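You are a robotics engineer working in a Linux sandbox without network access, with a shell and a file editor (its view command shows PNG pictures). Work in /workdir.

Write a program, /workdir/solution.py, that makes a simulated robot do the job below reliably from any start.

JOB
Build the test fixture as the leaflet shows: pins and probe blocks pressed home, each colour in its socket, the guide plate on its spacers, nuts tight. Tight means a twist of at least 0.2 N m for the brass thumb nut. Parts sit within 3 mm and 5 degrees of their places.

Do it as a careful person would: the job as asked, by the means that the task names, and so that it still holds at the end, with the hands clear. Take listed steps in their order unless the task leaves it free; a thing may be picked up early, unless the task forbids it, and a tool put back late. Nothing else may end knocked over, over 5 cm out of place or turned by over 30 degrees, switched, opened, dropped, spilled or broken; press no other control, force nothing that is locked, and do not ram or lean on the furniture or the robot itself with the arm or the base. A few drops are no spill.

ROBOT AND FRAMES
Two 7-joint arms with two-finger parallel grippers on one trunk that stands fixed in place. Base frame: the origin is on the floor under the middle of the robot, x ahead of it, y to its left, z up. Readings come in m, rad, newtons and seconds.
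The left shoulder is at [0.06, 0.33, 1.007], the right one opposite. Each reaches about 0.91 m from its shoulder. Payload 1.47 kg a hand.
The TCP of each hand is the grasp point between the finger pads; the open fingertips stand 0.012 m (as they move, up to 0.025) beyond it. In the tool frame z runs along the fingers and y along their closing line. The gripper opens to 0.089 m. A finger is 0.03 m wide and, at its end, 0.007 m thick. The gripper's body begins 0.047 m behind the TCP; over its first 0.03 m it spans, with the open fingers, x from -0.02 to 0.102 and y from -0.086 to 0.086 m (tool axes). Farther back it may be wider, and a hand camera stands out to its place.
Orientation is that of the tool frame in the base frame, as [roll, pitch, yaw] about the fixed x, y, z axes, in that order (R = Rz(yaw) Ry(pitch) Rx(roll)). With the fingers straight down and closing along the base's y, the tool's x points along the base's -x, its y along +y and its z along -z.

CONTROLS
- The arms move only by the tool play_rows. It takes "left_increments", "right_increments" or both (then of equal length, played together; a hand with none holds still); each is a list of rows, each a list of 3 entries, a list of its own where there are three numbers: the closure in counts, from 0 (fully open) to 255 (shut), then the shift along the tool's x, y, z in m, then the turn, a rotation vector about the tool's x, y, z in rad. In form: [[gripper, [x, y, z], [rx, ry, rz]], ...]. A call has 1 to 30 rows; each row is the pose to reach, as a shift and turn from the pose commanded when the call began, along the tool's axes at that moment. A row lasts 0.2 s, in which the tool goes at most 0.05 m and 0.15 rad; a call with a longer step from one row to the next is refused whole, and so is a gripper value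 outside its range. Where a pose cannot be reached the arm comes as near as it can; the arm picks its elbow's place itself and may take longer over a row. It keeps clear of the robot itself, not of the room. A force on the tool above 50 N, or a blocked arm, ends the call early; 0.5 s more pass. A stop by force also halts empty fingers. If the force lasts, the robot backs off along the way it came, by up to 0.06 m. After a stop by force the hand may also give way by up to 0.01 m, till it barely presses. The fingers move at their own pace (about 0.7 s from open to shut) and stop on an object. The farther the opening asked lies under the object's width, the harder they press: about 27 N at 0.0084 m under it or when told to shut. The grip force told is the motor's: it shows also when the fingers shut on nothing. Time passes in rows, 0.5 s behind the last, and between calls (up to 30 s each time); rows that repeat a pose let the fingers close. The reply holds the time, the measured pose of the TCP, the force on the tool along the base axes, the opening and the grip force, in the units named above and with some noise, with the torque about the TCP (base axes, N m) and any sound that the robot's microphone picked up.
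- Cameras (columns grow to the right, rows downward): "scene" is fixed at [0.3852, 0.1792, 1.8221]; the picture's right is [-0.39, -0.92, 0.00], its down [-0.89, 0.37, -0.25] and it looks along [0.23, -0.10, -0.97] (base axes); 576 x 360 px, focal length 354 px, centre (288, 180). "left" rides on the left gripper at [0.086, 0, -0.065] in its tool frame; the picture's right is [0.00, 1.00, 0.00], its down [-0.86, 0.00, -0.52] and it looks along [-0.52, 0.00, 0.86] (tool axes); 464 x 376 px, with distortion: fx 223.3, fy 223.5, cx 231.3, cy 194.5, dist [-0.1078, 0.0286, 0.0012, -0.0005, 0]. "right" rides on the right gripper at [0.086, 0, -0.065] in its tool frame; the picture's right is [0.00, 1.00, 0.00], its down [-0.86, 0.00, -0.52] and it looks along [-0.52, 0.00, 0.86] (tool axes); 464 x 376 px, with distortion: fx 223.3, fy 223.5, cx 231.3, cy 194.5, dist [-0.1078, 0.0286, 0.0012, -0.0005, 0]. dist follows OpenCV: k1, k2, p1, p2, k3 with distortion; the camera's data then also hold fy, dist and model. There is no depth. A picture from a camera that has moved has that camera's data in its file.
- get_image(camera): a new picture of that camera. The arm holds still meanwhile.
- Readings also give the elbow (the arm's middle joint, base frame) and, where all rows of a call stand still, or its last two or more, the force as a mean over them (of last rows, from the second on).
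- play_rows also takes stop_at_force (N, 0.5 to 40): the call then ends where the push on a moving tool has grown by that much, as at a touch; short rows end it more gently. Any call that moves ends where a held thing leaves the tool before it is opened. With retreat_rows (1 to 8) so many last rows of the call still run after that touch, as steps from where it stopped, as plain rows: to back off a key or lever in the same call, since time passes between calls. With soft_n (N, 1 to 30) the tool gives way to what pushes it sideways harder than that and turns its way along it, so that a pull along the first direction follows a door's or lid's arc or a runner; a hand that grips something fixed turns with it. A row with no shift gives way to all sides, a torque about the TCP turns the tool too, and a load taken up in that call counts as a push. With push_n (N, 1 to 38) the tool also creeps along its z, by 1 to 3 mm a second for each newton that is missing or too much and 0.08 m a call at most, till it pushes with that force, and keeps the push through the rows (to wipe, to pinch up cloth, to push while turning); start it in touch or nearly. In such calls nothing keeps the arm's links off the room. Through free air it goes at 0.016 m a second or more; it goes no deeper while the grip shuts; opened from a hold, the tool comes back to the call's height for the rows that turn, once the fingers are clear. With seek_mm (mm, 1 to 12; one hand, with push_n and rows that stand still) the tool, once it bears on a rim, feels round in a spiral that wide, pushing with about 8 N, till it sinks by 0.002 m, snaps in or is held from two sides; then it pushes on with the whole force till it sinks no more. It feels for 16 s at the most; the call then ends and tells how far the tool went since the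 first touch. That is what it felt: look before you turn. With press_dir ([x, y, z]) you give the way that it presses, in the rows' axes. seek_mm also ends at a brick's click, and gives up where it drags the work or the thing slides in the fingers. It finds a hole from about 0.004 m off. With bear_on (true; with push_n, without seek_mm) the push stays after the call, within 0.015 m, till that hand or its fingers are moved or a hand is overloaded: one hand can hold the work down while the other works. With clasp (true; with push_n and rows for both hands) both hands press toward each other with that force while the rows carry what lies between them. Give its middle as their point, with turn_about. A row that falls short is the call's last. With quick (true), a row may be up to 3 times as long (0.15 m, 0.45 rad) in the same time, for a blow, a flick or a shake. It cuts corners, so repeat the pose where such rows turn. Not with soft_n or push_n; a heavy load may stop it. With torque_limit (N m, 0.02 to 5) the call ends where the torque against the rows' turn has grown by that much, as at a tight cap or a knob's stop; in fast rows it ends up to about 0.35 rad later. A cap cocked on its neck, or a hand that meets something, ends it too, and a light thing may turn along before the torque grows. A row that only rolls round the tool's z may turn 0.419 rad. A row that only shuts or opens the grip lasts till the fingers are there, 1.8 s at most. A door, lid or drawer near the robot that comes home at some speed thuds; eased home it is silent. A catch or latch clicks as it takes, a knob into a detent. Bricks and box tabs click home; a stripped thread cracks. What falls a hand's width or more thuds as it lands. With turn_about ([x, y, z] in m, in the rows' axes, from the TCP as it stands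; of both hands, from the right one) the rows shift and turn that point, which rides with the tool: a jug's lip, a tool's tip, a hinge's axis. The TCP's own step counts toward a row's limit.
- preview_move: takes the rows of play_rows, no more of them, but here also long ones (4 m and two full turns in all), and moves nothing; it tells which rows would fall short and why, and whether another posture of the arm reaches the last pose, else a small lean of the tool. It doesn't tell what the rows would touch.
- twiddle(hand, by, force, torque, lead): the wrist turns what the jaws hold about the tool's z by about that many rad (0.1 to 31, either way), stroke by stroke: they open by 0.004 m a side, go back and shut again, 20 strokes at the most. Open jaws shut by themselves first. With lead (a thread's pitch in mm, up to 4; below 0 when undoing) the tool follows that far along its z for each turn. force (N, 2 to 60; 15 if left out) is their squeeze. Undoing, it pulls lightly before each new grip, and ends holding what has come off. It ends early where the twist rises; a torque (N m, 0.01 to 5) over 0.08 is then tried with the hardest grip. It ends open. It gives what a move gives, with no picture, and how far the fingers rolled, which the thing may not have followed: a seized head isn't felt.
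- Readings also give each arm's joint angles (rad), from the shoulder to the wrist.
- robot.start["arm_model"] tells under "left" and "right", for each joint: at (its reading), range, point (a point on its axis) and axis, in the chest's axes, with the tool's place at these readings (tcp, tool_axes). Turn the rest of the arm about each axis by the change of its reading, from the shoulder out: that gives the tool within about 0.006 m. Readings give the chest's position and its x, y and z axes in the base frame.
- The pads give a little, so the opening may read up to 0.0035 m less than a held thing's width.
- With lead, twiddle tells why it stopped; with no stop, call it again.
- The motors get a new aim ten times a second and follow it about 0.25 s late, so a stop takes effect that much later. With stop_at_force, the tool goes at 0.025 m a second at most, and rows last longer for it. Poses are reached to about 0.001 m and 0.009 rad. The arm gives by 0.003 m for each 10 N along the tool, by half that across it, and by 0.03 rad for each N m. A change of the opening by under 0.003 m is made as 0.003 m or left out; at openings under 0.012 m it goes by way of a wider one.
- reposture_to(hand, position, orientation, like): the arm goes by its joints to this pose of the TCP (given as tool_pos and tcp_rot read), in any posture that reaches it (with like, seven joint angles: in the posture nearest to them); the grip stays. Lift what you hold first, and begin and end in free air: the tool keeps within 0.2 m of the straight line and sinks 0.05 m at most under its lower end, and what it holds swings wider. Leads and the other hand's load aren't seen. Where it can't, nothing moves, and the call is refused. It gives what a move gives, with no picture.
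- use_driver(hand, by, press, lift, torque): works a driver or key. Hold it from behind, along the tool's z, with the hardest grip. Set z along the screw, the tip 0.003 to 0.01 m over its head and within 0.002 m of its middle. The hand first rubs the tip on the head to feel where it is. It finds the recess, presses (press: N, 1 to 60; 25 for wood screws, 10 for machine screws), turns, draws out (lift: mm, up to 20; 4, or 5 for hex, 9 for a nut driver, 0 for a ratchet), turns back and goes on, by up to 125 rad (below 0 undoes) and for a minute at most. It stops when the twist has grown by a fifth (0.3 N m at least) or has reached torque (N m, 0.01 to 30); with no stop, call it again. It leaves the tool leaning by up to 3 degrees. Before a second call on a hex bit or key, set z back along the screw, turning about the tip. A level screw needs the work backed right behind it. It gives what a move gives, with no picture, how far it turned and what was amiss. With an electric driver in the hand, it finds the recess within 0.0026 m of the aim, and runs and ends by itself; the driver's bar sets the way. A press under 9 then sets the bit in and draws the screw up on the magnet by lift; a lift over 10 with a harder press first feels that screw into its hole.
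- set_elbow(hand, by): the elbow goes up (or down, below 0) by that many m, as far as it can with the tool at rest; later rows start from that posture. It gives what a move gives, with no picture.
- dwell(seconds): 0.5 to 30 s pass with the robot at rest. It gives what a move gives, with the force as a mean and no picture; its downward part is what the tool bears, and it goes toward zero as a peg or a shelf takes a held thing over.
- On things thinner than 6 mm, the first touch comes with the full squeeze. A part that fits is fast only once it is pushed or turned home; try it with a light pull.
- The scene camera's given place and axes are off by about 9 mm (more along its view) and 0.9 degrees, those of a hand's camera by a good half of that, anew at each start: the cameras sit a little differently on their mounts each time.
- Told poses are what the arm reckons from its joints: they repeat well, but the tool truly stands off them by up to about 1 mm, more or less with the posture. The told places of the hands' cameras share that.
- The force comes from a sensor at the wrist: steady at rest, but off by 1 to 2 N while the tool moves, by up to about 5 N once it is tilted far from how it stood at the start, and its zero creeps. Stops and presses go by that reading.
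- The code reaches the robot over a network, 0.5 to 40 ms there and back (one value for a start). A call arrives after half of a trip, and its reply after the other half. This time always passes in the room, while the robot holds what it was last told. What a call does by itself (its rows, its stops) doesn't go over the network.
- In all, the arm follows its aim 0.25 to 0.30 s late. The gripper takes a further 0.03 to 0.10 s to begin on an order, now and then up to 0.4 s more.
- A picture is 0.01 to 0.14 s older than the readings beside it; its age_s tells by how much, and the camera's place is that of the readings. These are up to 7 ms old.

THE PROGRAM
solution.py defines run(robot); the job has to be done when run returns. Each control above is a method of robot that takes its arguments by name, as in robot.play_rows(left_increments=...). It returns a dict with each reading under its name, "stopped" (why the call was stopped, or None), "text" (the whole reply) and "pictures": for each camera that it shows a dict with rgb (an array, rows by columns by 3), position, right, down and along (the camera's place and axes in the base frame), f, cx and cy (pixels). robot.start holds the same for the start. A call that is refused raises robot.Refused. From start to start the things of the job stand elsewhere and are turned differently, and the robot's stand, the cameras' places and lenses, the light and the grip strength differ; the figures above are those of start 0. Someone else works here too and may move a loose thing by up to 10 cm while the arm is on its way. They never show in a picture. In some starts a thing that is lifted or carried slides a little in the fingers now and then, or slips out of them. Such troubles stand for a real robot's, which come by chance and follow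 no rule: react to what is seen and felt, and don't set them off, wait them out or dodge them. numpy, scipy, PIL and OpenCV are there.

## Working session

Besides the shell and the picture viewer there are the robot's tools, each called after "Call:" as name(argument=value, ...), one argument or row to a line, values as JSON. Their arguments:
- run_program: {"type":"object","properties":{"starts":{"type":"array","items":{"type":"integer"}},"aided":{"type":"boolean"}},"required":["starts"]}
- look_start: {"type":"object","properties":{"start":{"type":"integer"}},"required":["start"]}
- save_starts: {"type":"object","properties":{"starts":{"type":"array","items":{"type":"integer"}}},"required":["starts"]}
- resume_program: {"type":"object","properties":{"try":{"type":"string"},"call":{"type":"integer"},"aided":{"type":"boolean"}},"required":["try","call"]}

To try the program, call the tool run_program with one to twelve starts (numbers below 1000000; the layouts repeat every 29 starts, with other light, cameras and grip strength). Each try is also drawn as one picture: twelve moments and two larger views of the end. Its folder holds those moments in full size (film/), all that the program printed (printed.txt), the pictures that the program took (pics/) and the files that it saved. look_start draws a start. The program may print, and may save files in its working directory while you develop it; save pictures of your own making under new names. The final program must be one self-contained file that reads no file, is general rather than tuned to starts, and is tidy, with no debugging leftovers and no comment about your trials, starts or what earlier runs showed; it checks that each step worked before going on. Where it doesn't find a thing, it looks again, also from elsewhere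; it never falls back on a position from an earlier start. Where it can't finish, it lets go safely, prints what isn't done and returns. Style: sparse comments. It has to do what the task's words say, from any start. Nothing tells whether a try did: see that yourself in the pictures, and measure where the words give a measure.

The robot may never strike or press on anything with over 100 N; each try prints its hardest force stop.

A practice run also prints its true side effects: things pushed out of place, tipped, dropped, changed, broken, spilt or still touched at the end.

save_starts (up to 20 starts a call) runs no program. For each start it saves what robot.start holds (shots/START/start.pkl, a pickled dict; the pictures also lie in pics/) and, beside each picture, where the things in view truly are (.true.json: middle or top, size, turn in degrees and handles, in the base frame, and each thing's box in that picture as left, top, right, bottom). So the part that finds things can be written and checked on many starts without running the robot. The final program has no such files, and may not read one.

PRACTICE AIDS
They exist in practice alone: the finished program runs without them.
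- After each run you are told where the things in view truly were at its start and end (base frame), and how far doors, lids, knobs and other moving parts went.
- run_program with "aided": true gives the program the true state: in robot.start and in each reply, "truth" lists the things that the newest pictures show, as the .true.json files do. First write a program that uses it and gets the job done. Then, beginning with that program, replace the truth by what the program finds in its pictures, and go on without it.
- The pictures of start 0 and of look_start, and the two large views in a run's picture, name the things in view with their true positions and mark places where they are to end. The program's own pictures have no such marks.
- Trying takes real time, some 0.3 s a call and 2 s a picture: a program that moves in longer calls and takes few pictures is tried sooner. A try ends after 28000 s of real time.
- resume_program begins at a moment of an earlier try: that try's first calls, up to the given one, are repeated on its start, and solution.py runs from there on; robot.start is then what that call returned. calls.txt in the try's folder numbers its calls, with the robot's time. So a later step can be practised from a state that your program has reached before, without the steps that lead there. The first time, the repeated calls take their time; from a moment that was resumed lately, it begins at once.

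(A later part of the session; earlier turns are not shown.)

```bash
cd /workdir && wc -l src/*.py | tail -12; sed -n '/== 0/,$p' runs/026_start10/log.txt | grep -v "spot \|pic " | sed 's/ q=\[[^]]*\]//; s/stopped in row//; s/the force on the tool changed by as much as was asked.*/GUARD/' | cut -c1-190 | head -130
```

```text
   76 src/a_base.py
   75 src/b_shape.py
   45 src/c_hand.py
  184 src/d_view.py
  270 src/e_arm.py
  173 src/f_parts.py
  121 src/g_survey.py
  221 src/h_scene.py
  205 src/i_plan.py
  238 src/j_work.py
 1608 total
== 0 call 86 t=123 real=203
  #87 t=156 r play 11 p=[0.4863, -0.1006, 0.8265] op=0.0888 F=[0.0, -0.2, -0.5]  
  #88 t=156 r set_ by=0.3 p=[0.4867, -0.1009, 0.8268] op=0.0888 F=[0.4, -0.3, -0.5]  
  #89 t=157 r play 1 p=[0.4867, -0.1009, 0.8268] op=0.0888 F=[0.1, -0.5, -0.4]  
  #91 t=161 r play 17 p=[0.4508, -0.1401, 0.8256] op=0.0888 F=[0.1, 0.0, -0.4]  
  #92 t=162 r set_ by=0.3 p=[0.451, -0.14, 0.8257] op=0.0888 F=[0.0, -0.1, -0.5]  
  #93 t=163 r play 1 p=[0.451, -0.14, 0.8257] op=0.0888 F=[-0.1, -0.1, -0.4]  
   seen [('pin', [-137.0, -90.0, -39.0], 0.34)]
>> plan pin [-137.  -90.  -39.] rS4.8[a80 x-8 d3]
  #95 t=171 r play 11 p=[0.4695, -0.1116, 0.8307] op=0.0257 F=[-0.2, -0.2, -0.8]  
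  #96 t=172 r set_ by=0.3 p=[0.4693, -0.1114, 0.8305] op=0.0257 F=[-0.1, -0.3, -1.0]  
  #97 t=173 r play 1 p=[0.4693, -0.1115, 0.8303] op=0.0257 F=[-0.2, -0.2, -1.1]  
      truth confirm [ 0.6  0.4 -0. ] tilt 90 vs 90
   confirm pin [ 0.5 -1.3  0.4] [0.2 1.4 4.2] 0.32
  #99 t=174 r play 2 p=[0.47, -0.1125, 0.817] op=0.0257 F=[-0.1, 0.0, -0.3]  
  #100 t=175 r play 2 stop_at_force=5 p=[0.4699, -0.113, 0.7854] op=0.0257 F=[-0.2, -0.3, -0.5]  
   approach off [-0.  -0.3 -0. ]
  #101 t=176 r play 1 p=[0.4698, -0.113, 0.7854] op=0.0139 F=[0.1, 0.1, -0.4]  
  #102 t=177 r play 2 p=[0.4702, -0.113, 0.8099] op=0.0139 F=[-0.1, -0.2, -0.7]  
  #103 t=182 r play 20 p=[0.5798, -0.1098, 0.8525] op=0.0139 F=[-2.0, 1.4, -1.7]  
  #104 t=183 r play 1 p=[0.5799, -0.1097, 0.8526] op=0.0139 F=[-1.9, 1.2, -1.7]  
      truth hand [-0.2  0.5  0.7] tilt 0 vs 0
   in hand [ 0.8  0.  -0.4] [-0.1  1.8 -0.5] 0.61
   fixture [-0.3  0.4  0.3] [ 0.   -0.    0.07] 0.67 2696
  #106 t=184 r play 2 p=[0.5801, -0.1085, 0.8458] op=0.0139 F=[-1.4, 0.7, -2.3]  
  #107 t=185 r play 2 stop_at_force=4 p=[0.5802, -0.1083, 0.8414] op=0.0139 F=[-1.4, 1.1, -1.3]  2 (right hand): GUARD
   lowered 4.9
  #108 t=202 r play 3 push_n=6 press_dir=[-0.98  0.01  0.21] seek_mm=3 p=[0.5801, -0.1068, 0.8362] op=0.0139 F=[0.9, -0.4, 2.3]  
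   pressed True -0.3
  #109 t=203 r play 1 p=[0.58, -0.1069, 0.8361] op=0.0221 F=[-1.5, 1.0, -1.7]  
  #110 t=205 r play 3 p=[0.5787, -0.1057, 0.8789] op=0.0221 F=[-1.8, 1.0, -2.1]  
  #111 t=205 r play 1 p=[0.5787, -0.1058, 0.8784] op=0.0221 F=[-1.7, 1.1, -2.0]  
      truth confirm [-0.2  2.1  1.6] tilt 5 vs 0
   confirm pin [-0.2  1.4  0.3] [-1.8 -1.1 -0. ] 0.35
  #113 t=209 r play 14 p=[0.6116, -0.0965, 0.8797] op=0.0888 F=[0.1, -0.2, -0.6]  
  #114 t=210 r play 1 p=[0.6114, -0.0963, 0.8796] op=0.0888 F=[-0.2, -0.4, -0.5]  
  #115 t=210 r play 1 p=[0.613, -0.0973, 0.8823] op=0.0888 F=[-0.2, -0.1, -0.2]  
  #116 t=211 r play 1 p=[0.613, -0.0973, 0.8821] op=0.0888 F=[0.0, -0.3, -0.2]  
  #118 t=213 r play 8 p=[0.5795, -0.0723, 0.8929] op=0.0888 F=[1.0, 0.5, -0.1]  
  #119 t=214 r play 1 p=[0.5796, -0.0723, 0.8926] op=0.0888 F=[1.1, 0.4, 0.0]  
   seen [('pin', [-20.0, -69.0, 23.0], 0.33)]
>> plan pin [-20. -69.  23.] rG0.4[a0 x-0 d5]
  #121 t=227 r play 29 p=[0.5751, -0.0841, 0.8894] op=0.0264 F=[0.1, 0.5, -0.3]  
  #122 t=228 r set_ by=0.3 p=[0.5749, -0.0839, 0.8897] op=0.0264 F=[0.2, 0.1, -0.2]  
  #123 t=228 r play 1 p=[0.5749, -0.0839, 0.8895] op=0.0264 F=[0.0, 0.2, -0.1]  
      truth confirm [0.2 0.8 1. ] tilt 5 vs 8
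   confirm pin [0.6 0.2 0.5] [-1.3  2.3 -0.4] 0.39
  #125 t=230 r play 2 p=[0.5747, -0.0848, 0.8763] op=0.0264 F=[0.2, 0.4, -0.3]  
  #126 t=231 r play 2 stop_at_force=5 p=[0.5739, -0.0864, 0.8447] op=0.0264 F=[0.3, -0.1, 0.0]  
   approach off [ 0.2 -0.2 -0.3]
  #127 t=232 r play 1 p=[0.5737, -0.0865, 0.8447] op=0.0139 F=[-0.4, -0.2, 0.4]  
  #128 t=233 r play 2 p=[0.5745, -0.0849, 0.8698] op=0.0139 F=[0.3, 0.0, -0.7]  
  #129 t=235 r play 5 p=[0.6154, 0.0505, 0.8602] op=0.0139 F=[0.0, 0.2, -1.3]  
  #130 t=236 r set_ by=0.3 p=[0.6152, 0.0504, 0.8607] op=0.0139 F=[0.5, 0.2, -0.7]  
  #131 t=236 r play 1 p=[0.6151, 0.0505, 0.8607] op=0.0139 F=[0.3, 0.3, -0.8]  
      truth hand [-0.7  0.2  1.1] tilt 4 vs 0
   in hand [-1.7  0.1  1.4] [-0.5 -3.2 -0. ] 0.56
   fixture [0.2 0.2 0.2] [ 0. -0. -0.] 0.78 3889
  #133 t=238 r play 2 p=[0.6147, 0.0508, 0.8554] op=0.0139 F=[0.2, 0.0, -0.3]  
  #134 t=239 r play 2 stop_at_force=4 p=[0.6149, 0.0499, 0.8474] op=0.0139 F=[0.3, -0.2, 0.1]  2 (right hand): GUARD
   lowered 6.4
  #135 t=241 r play 8 push_n=20 press_dir=[-0.06  0.01  1.  ] p=[0.6177, 0.0492, 0.8389] op=0.0139 F=[-6.2, -6.3, 17.8]  
   pressed False -2.1
  #136 t=242 r play 1 p=[0.6177, 0.0492, 0.8388] op=0.0216 F=[-0.1, 0.1, -0.4]  
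  #137 t=244 r play 3 p=[0.6157, 0.0498, 0.8696] op=0.0216 F=[0.0, 0.2, -0.4]  
  #138 t=245 r play 1 p=[0.6158, 0.0499, 0.8691] op=0.0216 F=[0.1, 0.0, -0.5]  
      truth confirm [ 1.4 -0.7  6.3] tilt 6 vs 0
   confirm pin [-1.5  0.2  0.4] [1.4 2.  0. ] 0.44
   seated? [-1.3  0.4  0.2] 0.0
== 1 call 139 t=245 real=394
  #140 t=247 r play 10 p=[0.4728, -0.1509, 0.8061] op=0.0883 F=[0.4, 0.4, 0.1]  
  #141 t=248 r set_ by=0.3 p=[0.473, -0.1506, 0.8065] op=0.0883 F=[0.2, 0.4, 0.3]  
  #142 t=249 r play 1 p=[0.4729, -0.1506, 0.8064] op=0.0883 F=[0.5, 0.2, 0.2]  
  #143 t=250 r play 2 p=[0.4747, -0.1514, 0.8207] op=0.0883 F=[0.7, 0.6, 0.3]  
  #144 t=251 r play 1 p=[0.4746, -0.1515, 0.8204] op=0.0883 F=[0.6, 0.6, 0.3]  
  #146 t=253 r play 8 p=[0.4907, -0.1944, 0.8231] op=0.0883 F=[-0.3, -0.2, -1.1]  
  #147 t=254 r set_ by=0.3 p=[0.4904, -0.1942, 0.8228] op=0.0883 F=[-0.2, -0.1, -1.3]  
  #148 t=255 r play 1 p=[0.4905, -0.1942, 0.8229] op=0.0883 F=[-0.2, 0.0, -1.3]  
   seen [('pin', [-79.0, -145.0, -39.0], 0.36)]
>> plan pin [ -79. -145.  -39.] rR13.4END[a90 x0 d2]
  #150 t=262 r play 16 p=[0.5218, -0.1655, 0.8308] op=0.0564 F=[0.2, 0.0, -0.4]  
  #151 t=263 r set_ by=0.3 p=[0.5219, -0.1654, 0.831] op=0.0564 F=[-0.1, 0.6, 0.1]  
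  #152 t=264 r play 1 p=[0.5218, -0.1656, 0.8308] op=0.0564 F=[0.0, 0.4, 0.0]  
      truth confirm [0.7 0.6 0.3] tilt 90 vs 90
   confirm pin [0.1 0.2 0.3] [ 0.2  0.9 -3.6] 0.31
  #154 t=265 r play 2 p=[0.521, -0.1653, 0.8177] op=0.0564 F=[-0.1, 0.1, 0.2]  
  #155 t=266 r play 2 stop_at_force=5 p=[0.5216, -0.1662, 0.7848] op=0.0564 F=[-0.1, 0.4, -0.1]  
   approach off [-0.1 -0.6 -0.4]
  #156 t=267 r play 1 p=[0.5216, -0.1658, 0.7861] op=0.0461 F=[-0.6, 0.2, 0.8]  
  #157 t=268 r play 2 p=[0.5218, -0.1655, 0.8104] op=0.0461 F=[-0.1, 0.4, -0.6]  
  #158 t=271 r play 12 p=[0.4704, 0.1477, 0.7974] op=0.0461 F=[-0.2, 0.1, -0.3]  
  #159 t=272 r play 1 p=[0.4705, 0.1478, 0.7979] op=0.0461 F=[0.1, -0.2, -0.1]  
      truth hand [-0.1  0.8  0.5] tilt 91 vs 90
   in hand [ 0.6  0.6 -1.2] [-0.8 -0.1  1.2] 0.5
   fixture [-0.5  0.1  0.2] [ 0.   -0.   -0.06] 0.64 492
  #161 t=273 r play 1 p=[0.471, 0.1488, 0.7896] op=0.0461 F=[0.0, 0.4, -0.6]  
  #162 t=274 r play 2 stop_at_force=4 p=[0.4708, 0.1488, 0.7858] op=0.0461 F=[0.0, 0.1, 0.5]  2 (right hand): GUARD
   lowered 1.2
  #163 t=275 r play 1 p=[0.4708, 0.1488, 0.7857] op=0.0521 F=[-0.1, 0.2, -0.3]  
  #164 t=276 r play 3 p=[0.4702, 0.149, 0.8306] op=0.0521 F=[0.0, 0.1, -0.2]  
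  #165 t=277 r play 1 p=[0.4704, 0.1487, 0.8305] op=0.0521 F=[0.0, 0.1, -0.6]  
      truth confirm [0.2 1.8 0.7] tilt 90 vs 90
   confirm pin [-0.3  1.   0.5] [ 0.5 -1.1 -1.5] 0.24
>> plan pin [-130.  166.  -39.] rS4.9[a90 x-8 d4]
  #167 t=282 r play 13 p=[0.4713, 0.1496, 0.8298] op=0.0259 F=[0.0, 0.0, -0.7]  
  #168 t=283 r play 1 p=[0.4712, 0.1496, 0.8296] op=0.0259 F=[0.2, 0.0, -0.5]  
      truth confirm [0.5 0.8 0.7] tilt 90 vs 90
   confirm pin [ 0.1 -0.4  0.4] [-0.6  1.2 -1.8] 0.41
  #170 t=284 r play 2 p=[0.4715, 0.1493, 0.8169] op=0.0259 F=[0.1, -0.3, -0.3]  
  #171 t=286 r play 2 stop_at_force=5 p=[0.4712, 0.1489, 0.7841] op=0.0259 F=[-0.3, 0.3, -0.4]  
   approach off [-0.5 -0.5 -0.8]
  #172 t=286 r play 1 p=[0.4712, 0.1494, 0.785] op=0.0137 F=[0.1, 0.5, 0.6]  
  #173 t=287 r play 2 p=[0.4714, 0.1489, 0.8095] op=0.0137 F=[-0.1, -0.1, -0.8]  
  #174 t=292 r play 18 p=[0.581, -0.1096, 0.8471] op=0.0137 F=[-2.0, 1.2, -1.7]  
  #175 t=293 r set_ by=0.3 p=[0.5808, -0.1098, 0.8476] op=0.0137 F=[-2.1, 1.3, -1.7]  
  #176 t=294 r play 1 p=[0.5811, -0.1097, 0.8476] op=0.0137 F=[-1.9, 1.1, -1.6]  
  #177 t=295 r play 1 p=[0.5797, -0.1105, 0.8486] op=0.0137 F=[-2.1, 1.0, -1.2]  
  #178 t=295 r play 1 p=[0.5798, -0.1104, 0.8485] op=0.0137 F=[-2.0, 0.7, -1.1]  
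      truth hand [-0.  -0.1  0.6] tilt 0 vs 0
   in hand [-0.4 -0.1 -0.1] [ 0.   2.3 -0.1] 0.52
   fixture [-0.2  0.6  0.3] [ 0.   -0.    0.02] 0.62 2342
  #180 t=297 r play 2 p=[0.58, -0.1097, 0.8431] op=0.0137 F=[-1.9, 0.8, -1.2]  
  #181 t=298 r play 2 stop_at_force=4 p=[0.58, -0.1089, 0.8361] op=0.0137 F=[-1.7, 1.4, -0.9]  2 (right hand): GUARD
   lowered 2.4
  #182 t=315 r play 3 push_n=6 press_dir=[-1.   -0.    0.04] seek_mm=3 p=[0.5796, -0.1069, 0.8318] op=0.0139 F=[-8.2, -6.2, 7.5]  
   pressed True -1.9
  #183 t=316 r play 1 p=[0.5796, -0.1069, 0.8317] op=0.0216 F=[-1.8, 0.8, -1.3]  
  #184 t=318 r play 3 p=[0.5808, -0.1048, 0.874] op=0.0216 F=[-1.8, 1.4, -1.6]  
  #185 t=318 r play 1 p=[0.5808, -0.1048, 0.8736] op=0.0216 F=[-2.0, 1.3, -1.7]  
      truth confirm [-0.2  1.9  0.7] tilt 4 vs 0
```

```bash
cd /workdir && wc -l src/*.py && cat src/a_base.py src/b_shape.py src/c_hand.py
```

```text
   76 src/a_base.py
   75 src/b_shape.py
   45 src/c_hand.py
  184 src/d_view.py
  270 src/e_arm.py
  173 src/f_parts.py
  121 src/g_survey.py
  221 src/h_scene.py
  205 src/i_plan.py
  238 src/j_work.py
 1608 total
"""Builds the test fixture: pins, probe blocks, spacers, guide plate and thumb nuts."""
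from contextlib import suppress
from copy import copy
from functools import cache
from itertools import product

import cv2
import numpy as np
from scipy.spatial.transform import Rotation

MM = 0.001
CELL = 4 * MM
DEG = np.pi / 180
X, Y, UP = np.eye(3)


def unit(v):
    return v / np.maximum(np.linalg.norm(v, axis=-1, keepdims=True), 1e-12)


def dot(a, b):
    return np.sum(a * b, -1)


def angle(a, b):
    return np.arccos(np.clip(dot(a, b), -1, 1))


def heading(yaw):
    yaw = np.asarray(yaw, float)
    return np.stack([np.cos(yaw), np.sin(yaw), 0 * yaw], -1)


def bearing(v):
    return np.arctan2(v[..., 1], v[..., 0])


def wrap(turn, period=2 * np.pi):
    return (turn + period / 2) % period - period / 2


def grid(*ranges):
    return np.stack(np.meshgrid(*ranges, indexing='ij'), -1).reshape(-1, len(ranges))


def frame(x, z, origin=0.0):
    x, z, origin = np.broadcast_arrays(x, z, origin)
    pose = np.zeros(x.shape[:-1] + (4, 4))
    pose[..., :3, :] = np.stack([x, np.cross(z, x), z, origin], -1)
    pose[..., 3, 3] = 1
    return pose


def motion(shift=0.0, turn=(0.0, 0.0, 0.0)):
    shift, turn = np.broadcast_arrays(np.asarray(shift, float), np.asarray(turn, float))
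    axes = Rotation.from_rotvec(turn.reshape(-1, 3).copy()).as_matrix().reshape(turn.shape + (3,))
    return frame(axes[..., 0], axes[..., 2], shift)


def inverse(pose):
    back = pose.copy()
    back[..., :3, :3] = np.swapaxes(pose[..., :3, :3], -1, -2)
    back[..., :3, 3] = -dot(back[..., :3, :3], pose[..., None, :3, 3])
    return back


def carry(pose, points):
    return points @ np.swapaxes(pose[..., :3, :3], -1, -2) + pose[..., None, :3, 3]


def shifted(pose, by):
    return motion(by) @ pose


def twist(pose):
    return Rotation.from_matrix(pose[..., :3, :3]).as_rotvec()
def box(x, y, half_x, half_y, bottom, top, bore=0):
    return 0, x, y, half_x, half_y, bottom, top, bore


def rod(x, y, radius, bottom, top, bore=0):
    return 1, x, y, radius, radius, bottom, top, bore


class Shape:
    """Upright boxes and rods, given in mm, with their edges sampled about every `step` mm."""

    def __init__(self, prisms, step=2.0, marks=(), shiny=False):
        self.prisms, self.step, self.shiny = list(prisms), step * MM, shiny
        table = np.array(self.prisms, float)
        self.round = table[:, 0] > 0
        self.middle = np.c_[table[:, 1:3], table[:, 5:7].mean(1)] * MM
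        self.half = np.c_[table[:, 3:5], (table[:, 6] - table[:, 5]) / 2] * MM
        self.edges = np.concatenate([self._edges(*p) for p in self.prisms + list(marks)])
        square = np.tile(grid((-1, 1), (-1, 1), [0]), (3, 1))
        rings = np.where(self.round[:, None, None], heading(np.arange(12) * 30 * DEG), square)
        self.corners = self.middle[:, None] + np.concatenate([rings + UP, rings - UP], 1) * self.half[:, None]

    def _line(self, a, b):
        count = max(1, round(np.linalg.norm(b - a) / self.step))
        ends = np.linspace(a, b, count + 1)
        return np.stack([ends[:-1], ends[1:]], 1)

    def _edges(self, is_round, *sizes):
        x, y, half_x, half_y, bottom, top, bore = np.array(sizes) * MM
        lines = []
        for half in [(half_x, half_y, 0)] + [(bore, bore, 0)] * int(bore > 0):
            if is_round:
                count = max(4, round(2 * np.pi * half[0] / self.step))
                ring = heading(np.linspace(0, 2 * np.pi, count + 1)) * half + [x, y, 0]
            else:
                ring = np.array([[1, 1, 0], [-1, 1, 0], [-1, -1, 0], [1, -1, 0], [1, 1, 0]]) * half + [x, y, 0]
            for a, b in zip(ring, ring[1:]):
                lines += [self._line(a + z * UP, b + z * UP) for z in {bottom, top}]
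                if not is_round and half[0] != bore and top > bottom:
                    lines.append(self._line(a + bottom * UP, a + top * UP))
        return np.concatenate(lines)

    def outline(self, eye):
        """The pieces of edge, and of streaks on shiny rods, that an eye at this place in the shape's frame sees."""
        lines = [self.edges]
        for middle, half in zip(self.middle[self.round], self.half[self.round]):
            across = np.linspace(-1, 1, 1 + int(np.ceil(half[0] / (2 * MM))) if self.shiny else 2)
            sides = heading(bearing(eye - middle) + np.arcsin(across)) * half[0]
            limb = self._line(middle - half * UP, middle + half * UP)
            lines += [limb + side for side in sides]
        lines = np.concatenate(lines)
        return lines[~self.hides(lines.mean(1), eye)]

    def hides(self, points, eye, grow=-0.4 * MM):
        start = points[:, None] - self.middle
        ray = eye - points[:, None] + 1e-9
        half = np.maximum(self.half + grow, 1e-5)
        mid, span = -start / ray, half / np.abs(ray)
        if self.round.any():
            flat = dot(ray[..., :2], ray[..., :2])
            near = -dot(start[..., :2], ray[..., :2]) / flat
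            chord = near ** 2 - (dot(start[..., :2], start[..., :2]) - half[:, 0] ** 2) / flat
            mid[:, self.round, :2] = near[:, self.round, None]
            span[:, self.round, :2] = (np.sign(chord) * np.sqrt(np.abs(chord)))[:, self.round, None]
        return (np.minimum((mid + span).min(-1), 1) > np.maximum((mid - span).max(-1), 0)).any(1)

    def skin(self, step):
        points = []
        for is_round, middle, half in zip(self.round, self.middle, self.half):
            cube = grid(*[np.linspace(-1, 1, int(np.ceil(2 * h / step)) + 1) for h in half])
            cube = cube[np.abs(cube).max(1) > 0.999]
            if is_round:
                cube[:, :2] = unit(cube[:, :2]) * np.abs(cube[:, :2]).max(1, keepdims=True)
            points.append(middle + cube * half)
        return np.concatenate(points)
def fingertip(opening):
    return np.sqrt((55 * MM) ** 2 - (opening / 2 - 8.9 * MM) ** 2) - 30 * MM


def finger_prisms(opening):
    gap, tip = opening / 2 / MM, fingertip(opening) / MM
    prisms = []
    for side in (1, -1):
        prisms += [box(0, side * (gap + 3.3), 15, 3.3, tip - 41, tip),
                   box(0, side * (gap + 9.8), 8, 3.3, tip - 41, tip - 9.5),
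                   box(0, side * (gap + 13), 14, 12, tip - 55, tip - 39)]
        for low, high, inner, outer in ((-42, tip - 55, 0.8 * gap, gap + 35), (-52, -42, 0.5 * gap, 0.9 * gap + 45),
                                        (-75, -52, 0, 0.7 * gap + 56)):
            prisms.append(box(0, side * (inner + outer) / 2, 14, (outer - inner) / 2, low, high))
    return prisms


HOUSING = [box(4, 0, 26, 52, -85, -47), box(0, 0, 36, 52, -160, -85), box(-45, 0, 12, 17, -122, -83),
           box(92, 0, 18, 15, -100, -66), box(62, 0, 30, 12, -130, -95), rod(0, 0, 40, -290, -160)]
STROKE = 88.8 * MM

TABLE, BOARD = -54, -46
SOCKETS = [(x, y) for x in (40, 0, -40) for y in (42, 0, -42)]
BUSHES = [(20, 70), (-20, -70)]
STUDS = [(57, -92), (-57, 92), (-57, -92), (57, 92)]
SITES = [(18, -90), (-18, 90)]
STUD_TOP, RAIL_TOP = 52, -34
FIXTURE = Shape([box(0, 0, 74.6, 109.6, BOARD, 0), box(-80, -58, 4, 27, -32, -17)]
                + [box(x, y, 9.7, 9.7, 0, 8, 6.9) for x, y in SOCKETS]
                + [rod(x, y, 7, 0, 10, 3.5) for x, y in BUSHES]
                + [rod(x, y, 3.9, 0, STUD_TOP) for x, y in STUDS], step=3,
                marks=[box(-67, 0, 4.1, 35.2, 0, 0)] + [rod(x, y, 2.5, 0, 0, 1) for x, y in grid((-68, 68), (-60, 60))])
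TRAY = Shape([box(-20, 0, 159.5, 369.3, TABLE, BOARD)]
             + [box(32.5 + x, y - 248, 11.6, 11.6, BOARD, -37, 6.7) for x, y in grid((-58, 0, 58), (-58, 0, 58))]
             + [box(-104.5, y, 8.6, 8.6, BOARD, -35.3, 3.7) for y in (-215.4, -280.4)]
             + [rod(-69.7, y, 3.7, BOARD, -37.6) for y in (167, 223, 279, 335)]
             + [box(55, y, 60, 4.5, BOARD, RAIL_TOP) for y in (236.5, 276.5)],
             step=4, marks=[box(-168, 0, 10.8, 75, BOARD, BOARD)])
LEAFLET_LEAN = 58 * DEG
DECK_HEIGHT = 0.8
SWEEP = (100, 60, -0.6), (90, 210, 0), (70, 350, 0.6), (-110, 340, 0.8), (-125, 200, 0), (-130, 60, -0.6)
PANEL_SCALE, PANEL_HEIGHT = 0.456, 47
PANEL = Shape([box(0, 0, 70 * PANEL_SCALE, 105 * PANEL_SCALE, 0, 0)],
              marks=[rod(x * PANEL_SCALE, y * PANEL_SCALE, 4, 0, 0) for x, y in SOCKETS])
LEAFLET = Shape([box(x, 107, 5, 215, -1, 0) for x in range(-50, 255, 10)], 500)
```

```bash
cd /workdir && cat src/d_view.py src/e_arm.py
```

```text
def sample(image, pixels):
    flat = np.ascontiguousarray(pixels, np.complex64).reshape(-1)
    padded = np.zeros((len(flat) // 512 + 1) * 512, np.complex64)
    padded[:len(flat)] = flat
    values = cv2.remap(image, padded.view(np.float32).reshape(-1, 512, 2), None, cv2.INTER_LINEAR)
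    return values.reshape((-1,) + image.shape[2:])[:len(flat)].reshape(pixels.shape + image.shape[2:])


def whole(pixels):
    return np.round(np.stack([pixels.real, pixels.imag], -1)).astype(np.int32)


def blur(image, sigma):
    return cv2.GaussianBlur(image, (0, 0), sigma)


def camera_pose(picture):
    along = unit(np.array(picture['along'], float))
    return frame(unit(np.cross(picture['down'], along)), along, np.array(picture['position'], float))


class View:
    """A picture with its camera. Pixels are complex numbers, column + 1j * row."""

    def __init__(self, picture, carrier, mount, fingers=None):
        self.rgb = np.asarray(picture['rgb'], np.float32)
        self.carrier, self.mount, self.fingers = carrier, mount, fingers
        self.focal = picture['f'], picture.get('fy', picture['f'])
        self.centre = picture['cx'] + 1j * picture['cy'] - (0.5 + 0.5j)
        self.dist = picture.get('dist', [0] * 5)
        smooth = blur(self.rgb, 0.7) / (self.rgb.mean() + 40)
        slope = (cv2.Scharr(smooth, cv2.CV_32F, 1, 0) + 1j * cv2.Scharr(smooth, cv2.CV_32F, 0, 1)) / 32
        doubled = (slope ** 2).mean(-1)
        strength = np.sqrt(np.abs(doubled)) + 1e-9
        self.noise = max(float(np.percentile(strength, 40)), 0.002)
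        self.sharp = self._planes(doubled / strength)
        self.soft = self._planes(doubled / (strength ** 2 + (3 * self.noise + 0.008) ** 2))

    @staticmethod
    def _planes(field):
        return np.dstack([field.real, field.imag]).astype(np.float32)

    @property
    def pose(self):
        return self.carrier @ self.mount

    @property
    def eye(self):
        return self.pose[:3, 3]

    def project(self, points, pose=None):
        pose = self.pose if pose is None else pose
        x, y, depth = (pose[:3, :3].T @ (points.reshape(-1, 3) - pose[:3, 3]).T).reshape((3,) + points.shape[:-1])
        x, y = x / np.maximum(depth, MM), y / np.maximum(depth, MM)
        k1, k2, p1, p2, k3 = self.dist
        r = np.minimum(x * x + y * y, 4.0)
        scale = 1 + r * (k1 + r * (k2 + r * k3))
        column = self.focal[0] * (x * scale + 2 * p1 * x * y + p2 * (r + 2 * x * x))
        row = self.focal[1] * (y * scale + 2 * p2 * x * y + p1 * (r + 2 * y * y))
        return column + 1j * row + self.centre

    def shows(self, points, bodies=(), border=3):
        pixels = self.project(points)
        rows, columns = self.rgb.shape[:2]
        seen = (np.abs(pixels.real - columns / 2) < columns / 2 - border)
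        seen &= np.abs(pixels.imag - rows / 2) < rows / 2 - border
        blockers = [(*body, -MM) for body in bodies] + ([(self.fingers, self.carrier, MM)] if self.fingers else [])
        for shape, pose, grow in blockers:
            back = inverse(pose)
            seen[seen] = ~shape.hides(carry(back, points[seen]), carry(back, self.eye)[0], grow)
        return seen

    def outline(self, shape, pose, bodies=()):
        lines = shape.outline(carry(inverse(pose), self.eye)[0])
        return lines[self.shows(carry(pose, lines.mean(1)), bodies)]

    def accounted(self, bodies):
        """A mask of the pixels at the bodies' edges and on their small pieces."""
        known = np.zeros(self.rgb.shape[:2], np.uint8)
        for shape, pose in bodies:
            cv2.polylines(known, whole(self.project(carry(pose, self.outline(shape, pose, bodies)))), False, 1)
            for corners in carry(pose, shape.corners[shape.half[:, :2].min(1) < 30 * MM]):
                if ((corners - self.eye) @ self.pose[:3, 2]).min() > 5 * MM:
                    cv2.fillConvexPoly(known, cv2.convexHull(whole(self.project(corners))), 1)
        return cv2.dilate(known, cv2.getStructuringElement(cv2.MORPH_ELLIPSE, (5, 5)))[..., None]

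    def trace(self, lines):
        """Middles, normals and lengths in the picture of pieces of edge."""
        ends = self.project(lines)
        along = ends[..., 1] - ends[..., 0]
        length = np.abs(along) + 1e-9
        return ends.mean(-1), 1j * along / length, length

    @staticmethod
    def response(field, pixels, normals):
        values, doubled = sample(field, pixels), normals ** 2
        return values[..., 0] * doubled.real + values[..., 1] * doubled.imag

    def match(self, lines, reach):
        """For each piece of edge the picture's edge beside it: pixel, normal and weight."""
        middles, normals, lengths = self.trace(lines)
        offsets = np.arange(-reach - 1.0, reach + 1.1, 0.5)
        profile = self.response(self.sharp, middles[:, None] + offsets * normals[:, None], normals[:, None])
        before, here, after = profile[:, :-2], profile[:, 1:-1], profile[:, 2:]
        merit = np.maximum(here, 0) / (np.abs(here) + 3 * self.noise + 0.02) * ((here >= before) & (here > after))
        merit = merit * np.exp(-(offsets[1:-1] / (reach + 0.5)) ** 2)
        best = np.arange(len(lines)), merit.argmax(1)
        bend = np.minimum(before[best] - 2 * here[best] + after[best], -1e-6)
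        offset = offsets[1:-1][best[1]] + np.clip((before[best] - after[best]) / bend / 4, -0.5, 0.5)
        return middles + offset * normals, normals, merit[best] ** 2 * np.minimum(lengths, 3)


def adjust(misfit, start, spread, slack):
    """One robust Gauss-Newton step; misfit(values) gives residuals in pixels and their weights."""
    residuals, weights = misfit(start)
    slopes = np.stack([(misfit(start + 0.01 * step)[0] - residuals) * 100 for step in np.diag(spread)], 1)
    step = np.zeros(len(start))
    for _ in range(3):
        trust = weights / (1 + ((residuals + slopes @ step) / slack) ** 2) / (4 * slack ** 2)
        normal = slopes.T @ (slopes * trust[:, None]) + np.eye(len(start))
        step = -np.linalg.solve(normal, slopes.T @ (trust * residuals) + start / spread)
    return start + step * spread


class Sighting:
    """The edges of a shape, paired with the edges beside them in one view."""

    def __init__(self, view, shape, pose, reach, bodies=()):
        lines = view.outline(shape, pose, bodies)
        self.view, self.points = view, lines.mean(1)
        self.pixels, self.normals, self.weights = view.match(carry(pose, lines), reach)

    def misfit(self, pose, camera=None):
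        return ((self.view.project(carry(pose, self.points), camera) - self.pixels) * self.normals.conj()).real


def nudged(pose, values):
    return motion(pose[:3, 3] + values[..., :3], values[..., 3:]) @ shifted(pose, -pose[:3, 3])


def fit(shape, pose, views, reaches, spread, bodies=()):
    """Moves a shape onto its edges in the views; spread is how far each of the six coordinates may be off."""
    values = np.zeros(6)
    for reach in reaches:
        seen = [Sighting(view, shape, nudged(pose, values), reach, bodies) for view in views]
        weights = np.concatenate([s.weights for s in seen])

        def misfit(trial):
            moved = nudged(pose, trial)
            return np.concatenate([s.misfit(moved) for s in seen]), weights
        values = adjust(misfit, values, spread, max(reach / 3, 0.5))
    return nudged(pose, values)


def spread_of(across, up, lean, turn):
    return np.array([across * MM, across * MM, up * MM, lean * DEG, lean * DEG, turn * DEG]) + 1e-7


def level_shifts(reach, step, heights=(0,)):
    steps = np.arange(-round(reach / step), round(reach / step) + 1) * step
    return grid(steps, steps, heights) * MM


def slide(shape, poses, view, shifts):
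    """The one among the poses, each tried with all shifts, whose edges the view shows best."""
    field, best = blur(view.soft, max(1.6, 0.5 / np.linalg.norm(view.eye - poses[0][:3, 3]))), []
    for pose in poses:
        lines = carry(pose, view.outline(shape, pose))
        lines = lines[::len(lines) // 400 + 1]
        _, normals, lengths = view.trace(lines)
        scores = np.concatenate([view.response(field, view.project(lines.mean(1) + some[:, None]), normals) @ lengths
                                 for some in np.array_split(shifts, len(shifts) // 400 + 1)])
        best.append((scores.max(), shifted(pose, shifts[scores.argmax()])))
    return max(best, key=lambda b: b[0])[1]


def agreement(shape, pose, views, bodies=()):
    """The share of the shape's visible edges that the views confirm, and the length in pixels of those edges."""
    found = length = 0.0
    for view in views:
        middles, normals, lengths = view.trace(carry(pose, view.outline(shape, pose, bodies)))
        found += view.response(view.soft, middles, normals) @ lengths
        length += lengths.sum()
    return found / (length + 10), length
HOPELESS = 100


class Terrain:
    """A height map in millimetre cells, and how far a hand stays above it."""
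    SIZE = 1000, 1600
    CORNER = np.array([-0.45, -0.8])

    def __init__(self, kit, bodies, clutter=None):
        self.origin = kit[:2, 3] + self.CORNER
        self.heights = np.full(self.SIZE, kit[2, 3] + TABLE * MM, np.float32)
        if clutter is not None:
            self.heights += clutter
        prisms = np.concatenate([carry(pose, shape.corners) for shape, pose in bodies])
        for corners in sorted(prisms, key=lambda c: c[:, 2].max()):
            hull = cv2.convexHull(np.round((corners[:, :2] - self.origin) / MM)[:, ::-1].astype(np.int32))
            cv2.fillConvexPoly(self.heights, hull, corners[:, 2].max())
        self.grown = {0: self.heights}

    def height(self, points, margin=0):
        """The height under the points, with things widened by a margin in mm; a negative one drops small things."""
        if margin not in self.grown:
            kind = cv2.MORPH_ELLIPSE if 1 < margin < 6 else cv2.MORPH_RECT
            brush = cv2.getStructuringElement(kind, (2 * abs(margin) + 1,) * 2)
            self.grown[margin] = cv2.morphologyEx(self.heights, cv2.MORPH_DILATE if margin > 0 else cv2.MORPH_OPEN, brush)
        cells = ((points[..., :2] - self.origin) / MM + 0.5).astype(np.int32)
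        return self.grown[margin][cells[..., 0].clip(0, self.SIZE[0] - 1), cells[..., 1].clip(0, self.SIZE[1] - 1)]

    def gap(self, poses, points, margin):
        placed = carry(poses, points)
        return (placed[..., 2] - self.height(placed, margin)).min(-1)

    def rested(self, poses, points):
        return shifted(poses, -self.gap(poses, points, 0)[..., None] * UP)


@cache
def skin_at(millimetres, step):
    prisms = finger_prisms(millimetres * MM)
    ends = prisms[:3] + prisms[6:9]
    return Shape(ends, 50).skin(step * MM), Shape([p for p in prisms if p not in ends] + HOUSING, 50).skin(14 * MM)


def hand_skin(opening, step):
    """Points on the fingers, `step` mm apart, and on the rest of the hand."""
    return skin_at(round(opening / MM), step)


def cheapest(costs, surcharge):
    """The least total and its index; the surcharge is worked out for no more candidates than need be."""
    order = np.argsort(costs)[:(costs < HOPELESS).sum()]
    least, best = HOPELESS, 0
    for first in range(0, len(order), 100):
        batch = order[first:first + 100]
        if costs[batch[0]] > least - 0.1:
            break
        totals = costs[batch] + surcharge(batch)
        if totals.min() < least:
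            least, best = totals.min(), batch[totals.argmin()]
    return least, best


def leaning(z, yaw):
    """The tool along z, with the camera towards yaw as it would be with the tool straight down."""
    down = frame(heading(yaw), -UP)
    axis = np.cross(-UP, z)
    return motion(0, unit(axis) * np.arccos(np.clip(-z[..., 2:], -1, 1))) @ down


def slanted(lean, way):
    return heading(way) * np.sin(lean)[..., None] - UP * np.cos(lean)[..., None]


def yaw_of(pose):
    return bearing((inverse(leaning(pose[..., :3, 2], 0.0)) @ pose)[..., :3, 0] * [1, -1, 1])


def distance(a, b):
    """How many rows it takes from one pose to the other."""
    change = inverse(a) @ b
    turn = np.arccos(np.clip((np.trace(change, axis1=-2, axis2=-1) - 2) / 2, -1, 1))
    return np.maximum(np.linalg.norm(change[..., :3, 3], axis=-1) / 0.044, turn / 0.135)


def straight(a, b):
    change, share = inverse(a) @ b, np.linspace(0, 1, 200)[:, None]
    return a @ motion(share * change[:3, 3], share * twist(change))


def paced(path, pace=1.0):
    """Rows along a finely sampled path, slowing at its end."""
    way = np.r_[0, np.cumsum(distance(path[:-1], path[1:]))] / pace
    rest = np.r_[0, 0.2, np.arange(0.75, way[-1] + 1)]
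    rest = rest[:np.searchsorted(rest, way[-1]) + 1]
    marks = way[-1] * (1 - rest[-2::-1] / rest[-1]) if len(rest) > 1 else way[-1:]
    return list(path[np.minimum(np.searchsorted(way, marks), len(path) - 1)])


class Arm:
    def __init__(self, robot, name):
        self.robot, self.name, self.side = robot, name, 1 if name == 'left' else -1
        model = robot.start['arm_model'][name]
        points, axes = np.array(model['point']), np.array(model['axis'])
        self.shoulder = points[0] + robot.start['chest position']
        self.upper = np.linalg.norm(points[3] - points[0])
        self.fore = np.linalg.norm(points[4] - points[3])
        self.kink = np.arccos(abs(unit(points[4] - points[3]) @ axes[4]))
        hand = np.array(model['tcp']) - points[4]
        self.length = hand @ model['tool_axes'][2]
        self.offset = np.sqrt(hand @ hand - self.length ** 2)
        self.bias = np.zeros(3)
        self.read(robot.start)
        self.mount = inverse(self.pose) @ camera_pose(robot.start['pictures'][name])
        self.aim, self.grip, self.parked, self.load = self.pose, self.opening, False, np.zeros((0, 3))

    def read(self, reply):
        self.reply = reply
        turn = Rotation.from_euler('xyz', reply[self.name + '_tcp_rot']).as_rotvec()
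        self.pose = motion(reply[self.name + '_tool_pos'] + self.bias, turn)
        self.opening = reply[self.name + '_opening']
        self.force = np.array(reply[self.name + '_contact_force'])
        self.joints = np.array(reply[self.name + '_joint angles'])
        self.last_joint = -self.side * self.joints[6]

    def correct(self, by):
        self.bias, self.pose, self.aim = self.bias + by, shifted(self.pose, by), shifted(self.aim, by)

    def posture(self, poses):
        """With the elbow up: the spare reach, and the wrist's swivel, bend and spin."""
        x, z = poses[..., :3, 0], poses[..., :3, 2]
        flange = poses[..., :3, 3] - self.length * z - self.shoulder
        fore = unit(flange * [1, 1, 0])
        for _ in range(6):
            out = unit(fore - dot(fore, z)[..., None] * z)
            wrist = flange - self.offset * out
            span = np.linalg.norm(wrist, axis=-1)
            inner = np.arccos(np.clip((span ** 2 + self.fore ** 2 - self.upper ** 2) / (2 * span * self.fore), -1, 1))
            pitch = (np.arcsin(wrist[..., 2] / span) - inner - self.kink)[..., None]
            fore = unit(wrist * [1, 1, 0]) * np.cos(pitch) + UP * np.sin(pitch)
        swivel, bend = angle(unit(np.cross(fore, z)), unit(np.cross(UP, fore))), angle(fore, z)
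        spin = np.arctan2(dot(np.cross(out, x), z), dot(out, x))
        return self.upper + self.fore - span, swivel, bend, spin

    def strain(self, poses):
        """0 for easy poses, growing towards the arm's limits and above HOPELESS beyond them."""
        spare, swivel, bend, spin = self.posture(poses)
        near = np.stack([(0.03 - spare) / 0.024, (spare - 0.36) / 0.08, (swivel - np.minimum(1.6, 1.3 * bend)) / 0.6,
                         (0.7 - bend) / 0.35, (bend - 2.2) / 0.5, (np.abs(spin) - 2.1) / 0.62]).clip(0)
        return (near ** 2).sum(0) + HOPELESS * (near.max(0) > 1)

    def play(self, poses, grips=None, **options):
        """Runs through the poses and returns why the arm stopped early, if it did."""
        grips = [self.grip] * len(poses) if grips is None else grips
        self.parked = False
        for first in range(0, len(poses), 30):
            changes = inverse(self.aim) @ np.array(poses[first:first + 30])
            rows = [[int(round(255 * (1 - min(grip / STROKE, 1)))), change[:3, 3].tolist(), twist(change).tolist()]
                    for grip, change in zip(grips[first:], changes)]
            self.read(self.robot.play_rows(**{self.name + '_increments': rows}, **options))
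            self.aim, self.grip = poses[first + len(rows) - 1], grips[first + len(rows) - 1]
            if self.reply['stopped'] or 'push_n' in options:
                self.aim = self.pose
                return self.reply['stopped']
        return None

    def off_aim(self):
        change = inverse(self.aim) @ self.pose
        return max(np.linalg.norm(change[:3, 3]) / (1.3 * MM), np.linalg.norm(twist(change)) / 0.014)

    def settle(self):
        """Waits for a lagging arm and makes up for a lasting offset from its aim."""
        target = self.aim
        for _ in range(4):
            if self.off_aim() < 1:
                return True
            before = self.pose
            self.play([self.aim])
            if self.off_aim() > 1 and distance(before, self.pose) < 0.025:
                self.aim = self.pose
                self.play(paced(straight(self.aim, target)))
        return self.off_aim() < 2.5

    def move(self, target, pace=1.0, **options):
        return self.play(paced(straight(self.aim, target), pace), **options)

    def set_grip(self, opening):
        self.play([self.aim], [opening])

    def twiddle(self, **options):
        self.read(self.robot.twiddle(hand=self.name, **options))
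        self.aim, self.grip = self.pose, self.opening
        return self.reply['stopped']

    def route(self, target, terrain, opening=0.0):
        """Up, over the terrain like a taut string, and down; the wrist neither straightens nor passes its stop."""
        share = np.linspace(0, 1, 400)[:, None]
        ends = np.array([self.aim, target])
        places, tools = [ends[0, :3, k] + share * (ends[1, :3, k] - ends[0, :3, k]) for k in (3, 2)]
        inward = unit((self.shoulder - places) * [1, 1, 0]) * np.sin(np.pi * share)
        yaws, share = yaw_of(ends), share[:, 0]

        def turned(by, lean):
            return shifted(leaning(unit(tools + lean * inward), yaws[0] + share * by), places)

        def last_spin(by):
            spin = np.unwrap(self.posture(turned(by, lean))[3])
            return abs(spin[-1] - spin[0] + self.last_joint + wrap(spin[0] - self.last_joint))

        def risk(lean):
            spare, _, bend, _ = self.posture(turned(0, lean)[::10])
            return ((0.7 - bend).clip(0) ** 2).max() + ((0.02 - spare).clip(0) ** 2).max() * 1500 + 0.04 * lean
        lean = min((0, 0.15, 0.3, 0.5, 0.75), key=risk)
        path = turned(min(wrap(yaws[1] - yaws[0]) + np.array([0, 2, -2]) * np.pi, key=last_spin), lean)
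        points = np.concatenate([*hand_skin(self.opening, 8), *hand_skin(max(self.opening, opening), 8), self.load])
        checked = np.linspace(0, 399, int(6 * distance(*ends)) + 8).astype(int)
        least = places[checked, 2] + np.maximum(12 * MM - terrain.gap(path[checked], points, 8), 0)
        path[:, 2, 3] = np.interp(share, *upper_hull(share[checked], least))
        legs = straight(ends[0], path[0]), path, straight(path[-1], ends[1])
        return [row for leg in legs if leg is path or distance(leg[0], leg[-1]) > 0.02 for row in paced(leg)]

    def travel(self, target, terrain, opening=None):
        """Goes to the target and tells whether it got there. The posture drifts as the arm moves, so it is put right."""
        if abs(self.joints[2]) > 1.4 or self.joints[5] < 0.1:
            self.unwind(terrain)
        opening = self.grip if opening is None else opening
        rows = self.route(target, terrain, opening)
        if self.play(rows, [self.grip] * (len(rows) // 2) + [opening] * (len(rows) - len(rows) // 2)):
            return False
        if 0.3 < abs(self.joints[2]) < 1.4:
            self.read(self.robot.set_elbow(hand=self.name, by=0.3))
        return self.settle()

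    def unwind(self, terrain):
        """Goes back to the usual posture, at a place where the upper arm stands upright and the hand has room."""
        self.aim = self.pose
        place = self.shoulder + [0.43, 0, 0]
        self.play(self.route(shifted(self.aim, place - self.aim[:3, 3]), terrain))
        with suppress(self.robot.Refused):
            self.read(self.robot.reposture_to(hand=self.name, position=place.tolist(), orientation=[np.pi, 0, 0],
                                              like=[0, 0, 0, 2, 0, 1, 0]))
        self.aim = self.pose

    def vantage(self, target, span, terrain, sight=-UP, aside=0.0, spin=None):
        """The cost and pose of the best view of the target from about this far, and this angle aside from a line of sight."""
        lean, way, yaw, far = grid(np.arange(2, 55, 10), np.arange(0, 360, 20), np.arange(0, 360, 20), (1, 1.25, 1.6, 2.1)).T
        tools = leaning(slanted(lean * DEG, way * DEG), yaw * DEG)
        rays = tools[:, :3, :3] @ self.mount[:3, :3] @ unit(np.array([0, -0.15, 1]))
        poses = shifted(tools, target - span * far[:, None] * rays - (tools @ self.mount)[:, :3, 3])
        cost = self.strain(poses) + 6 * np.log(far) + 20 * (angle(rays, unit(sight)) - aside) ** 2
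        cost += 10 * (angle(rays, -UP) - 0.55).clip(0) ** 2
        cost += np.abs(self.posture(poses)[3] - (self.last_joint if spin is None else spin)) * (0.5 if spin is None else 3)
        lines = target - rays[:, None] * np.arange(30, 130, 5)[:, None] * MM
        cost += 8 * (lines[..., 2] < terrain.height(lines, 8)).any(1)
        points = np.concatenate([*hand_skin(STROKE, 8), self.load])
        cost, best = cheapest(cost, lambda some: HOPELESS * (terrain.gap(poses[some], points, 15) < 22 * MM))
        return cost, poses[best]

    def look(self):
        self.play([self.aim])
        picture = self.robot.get_image(camera=self.name)['pictures'][self.name]
        return View(picture, self.pose, self.mount, Shape(finger_prisms(self.opening) + HOUSING[:1], 50))


def upper_hull(xs, ys):
    hull = []
    for x, y in zip(xs, ys):
        while len(hull) > 1 and (hull[-1][1] - hull[-2][1]) * (x - hull[-2][0]) <= (y - hull[-2][1]) * (hull[-1][0] - hull[-2][0]):
            hull.pop()
        hull.append((x, y))
    return np.transpose(hull)
```

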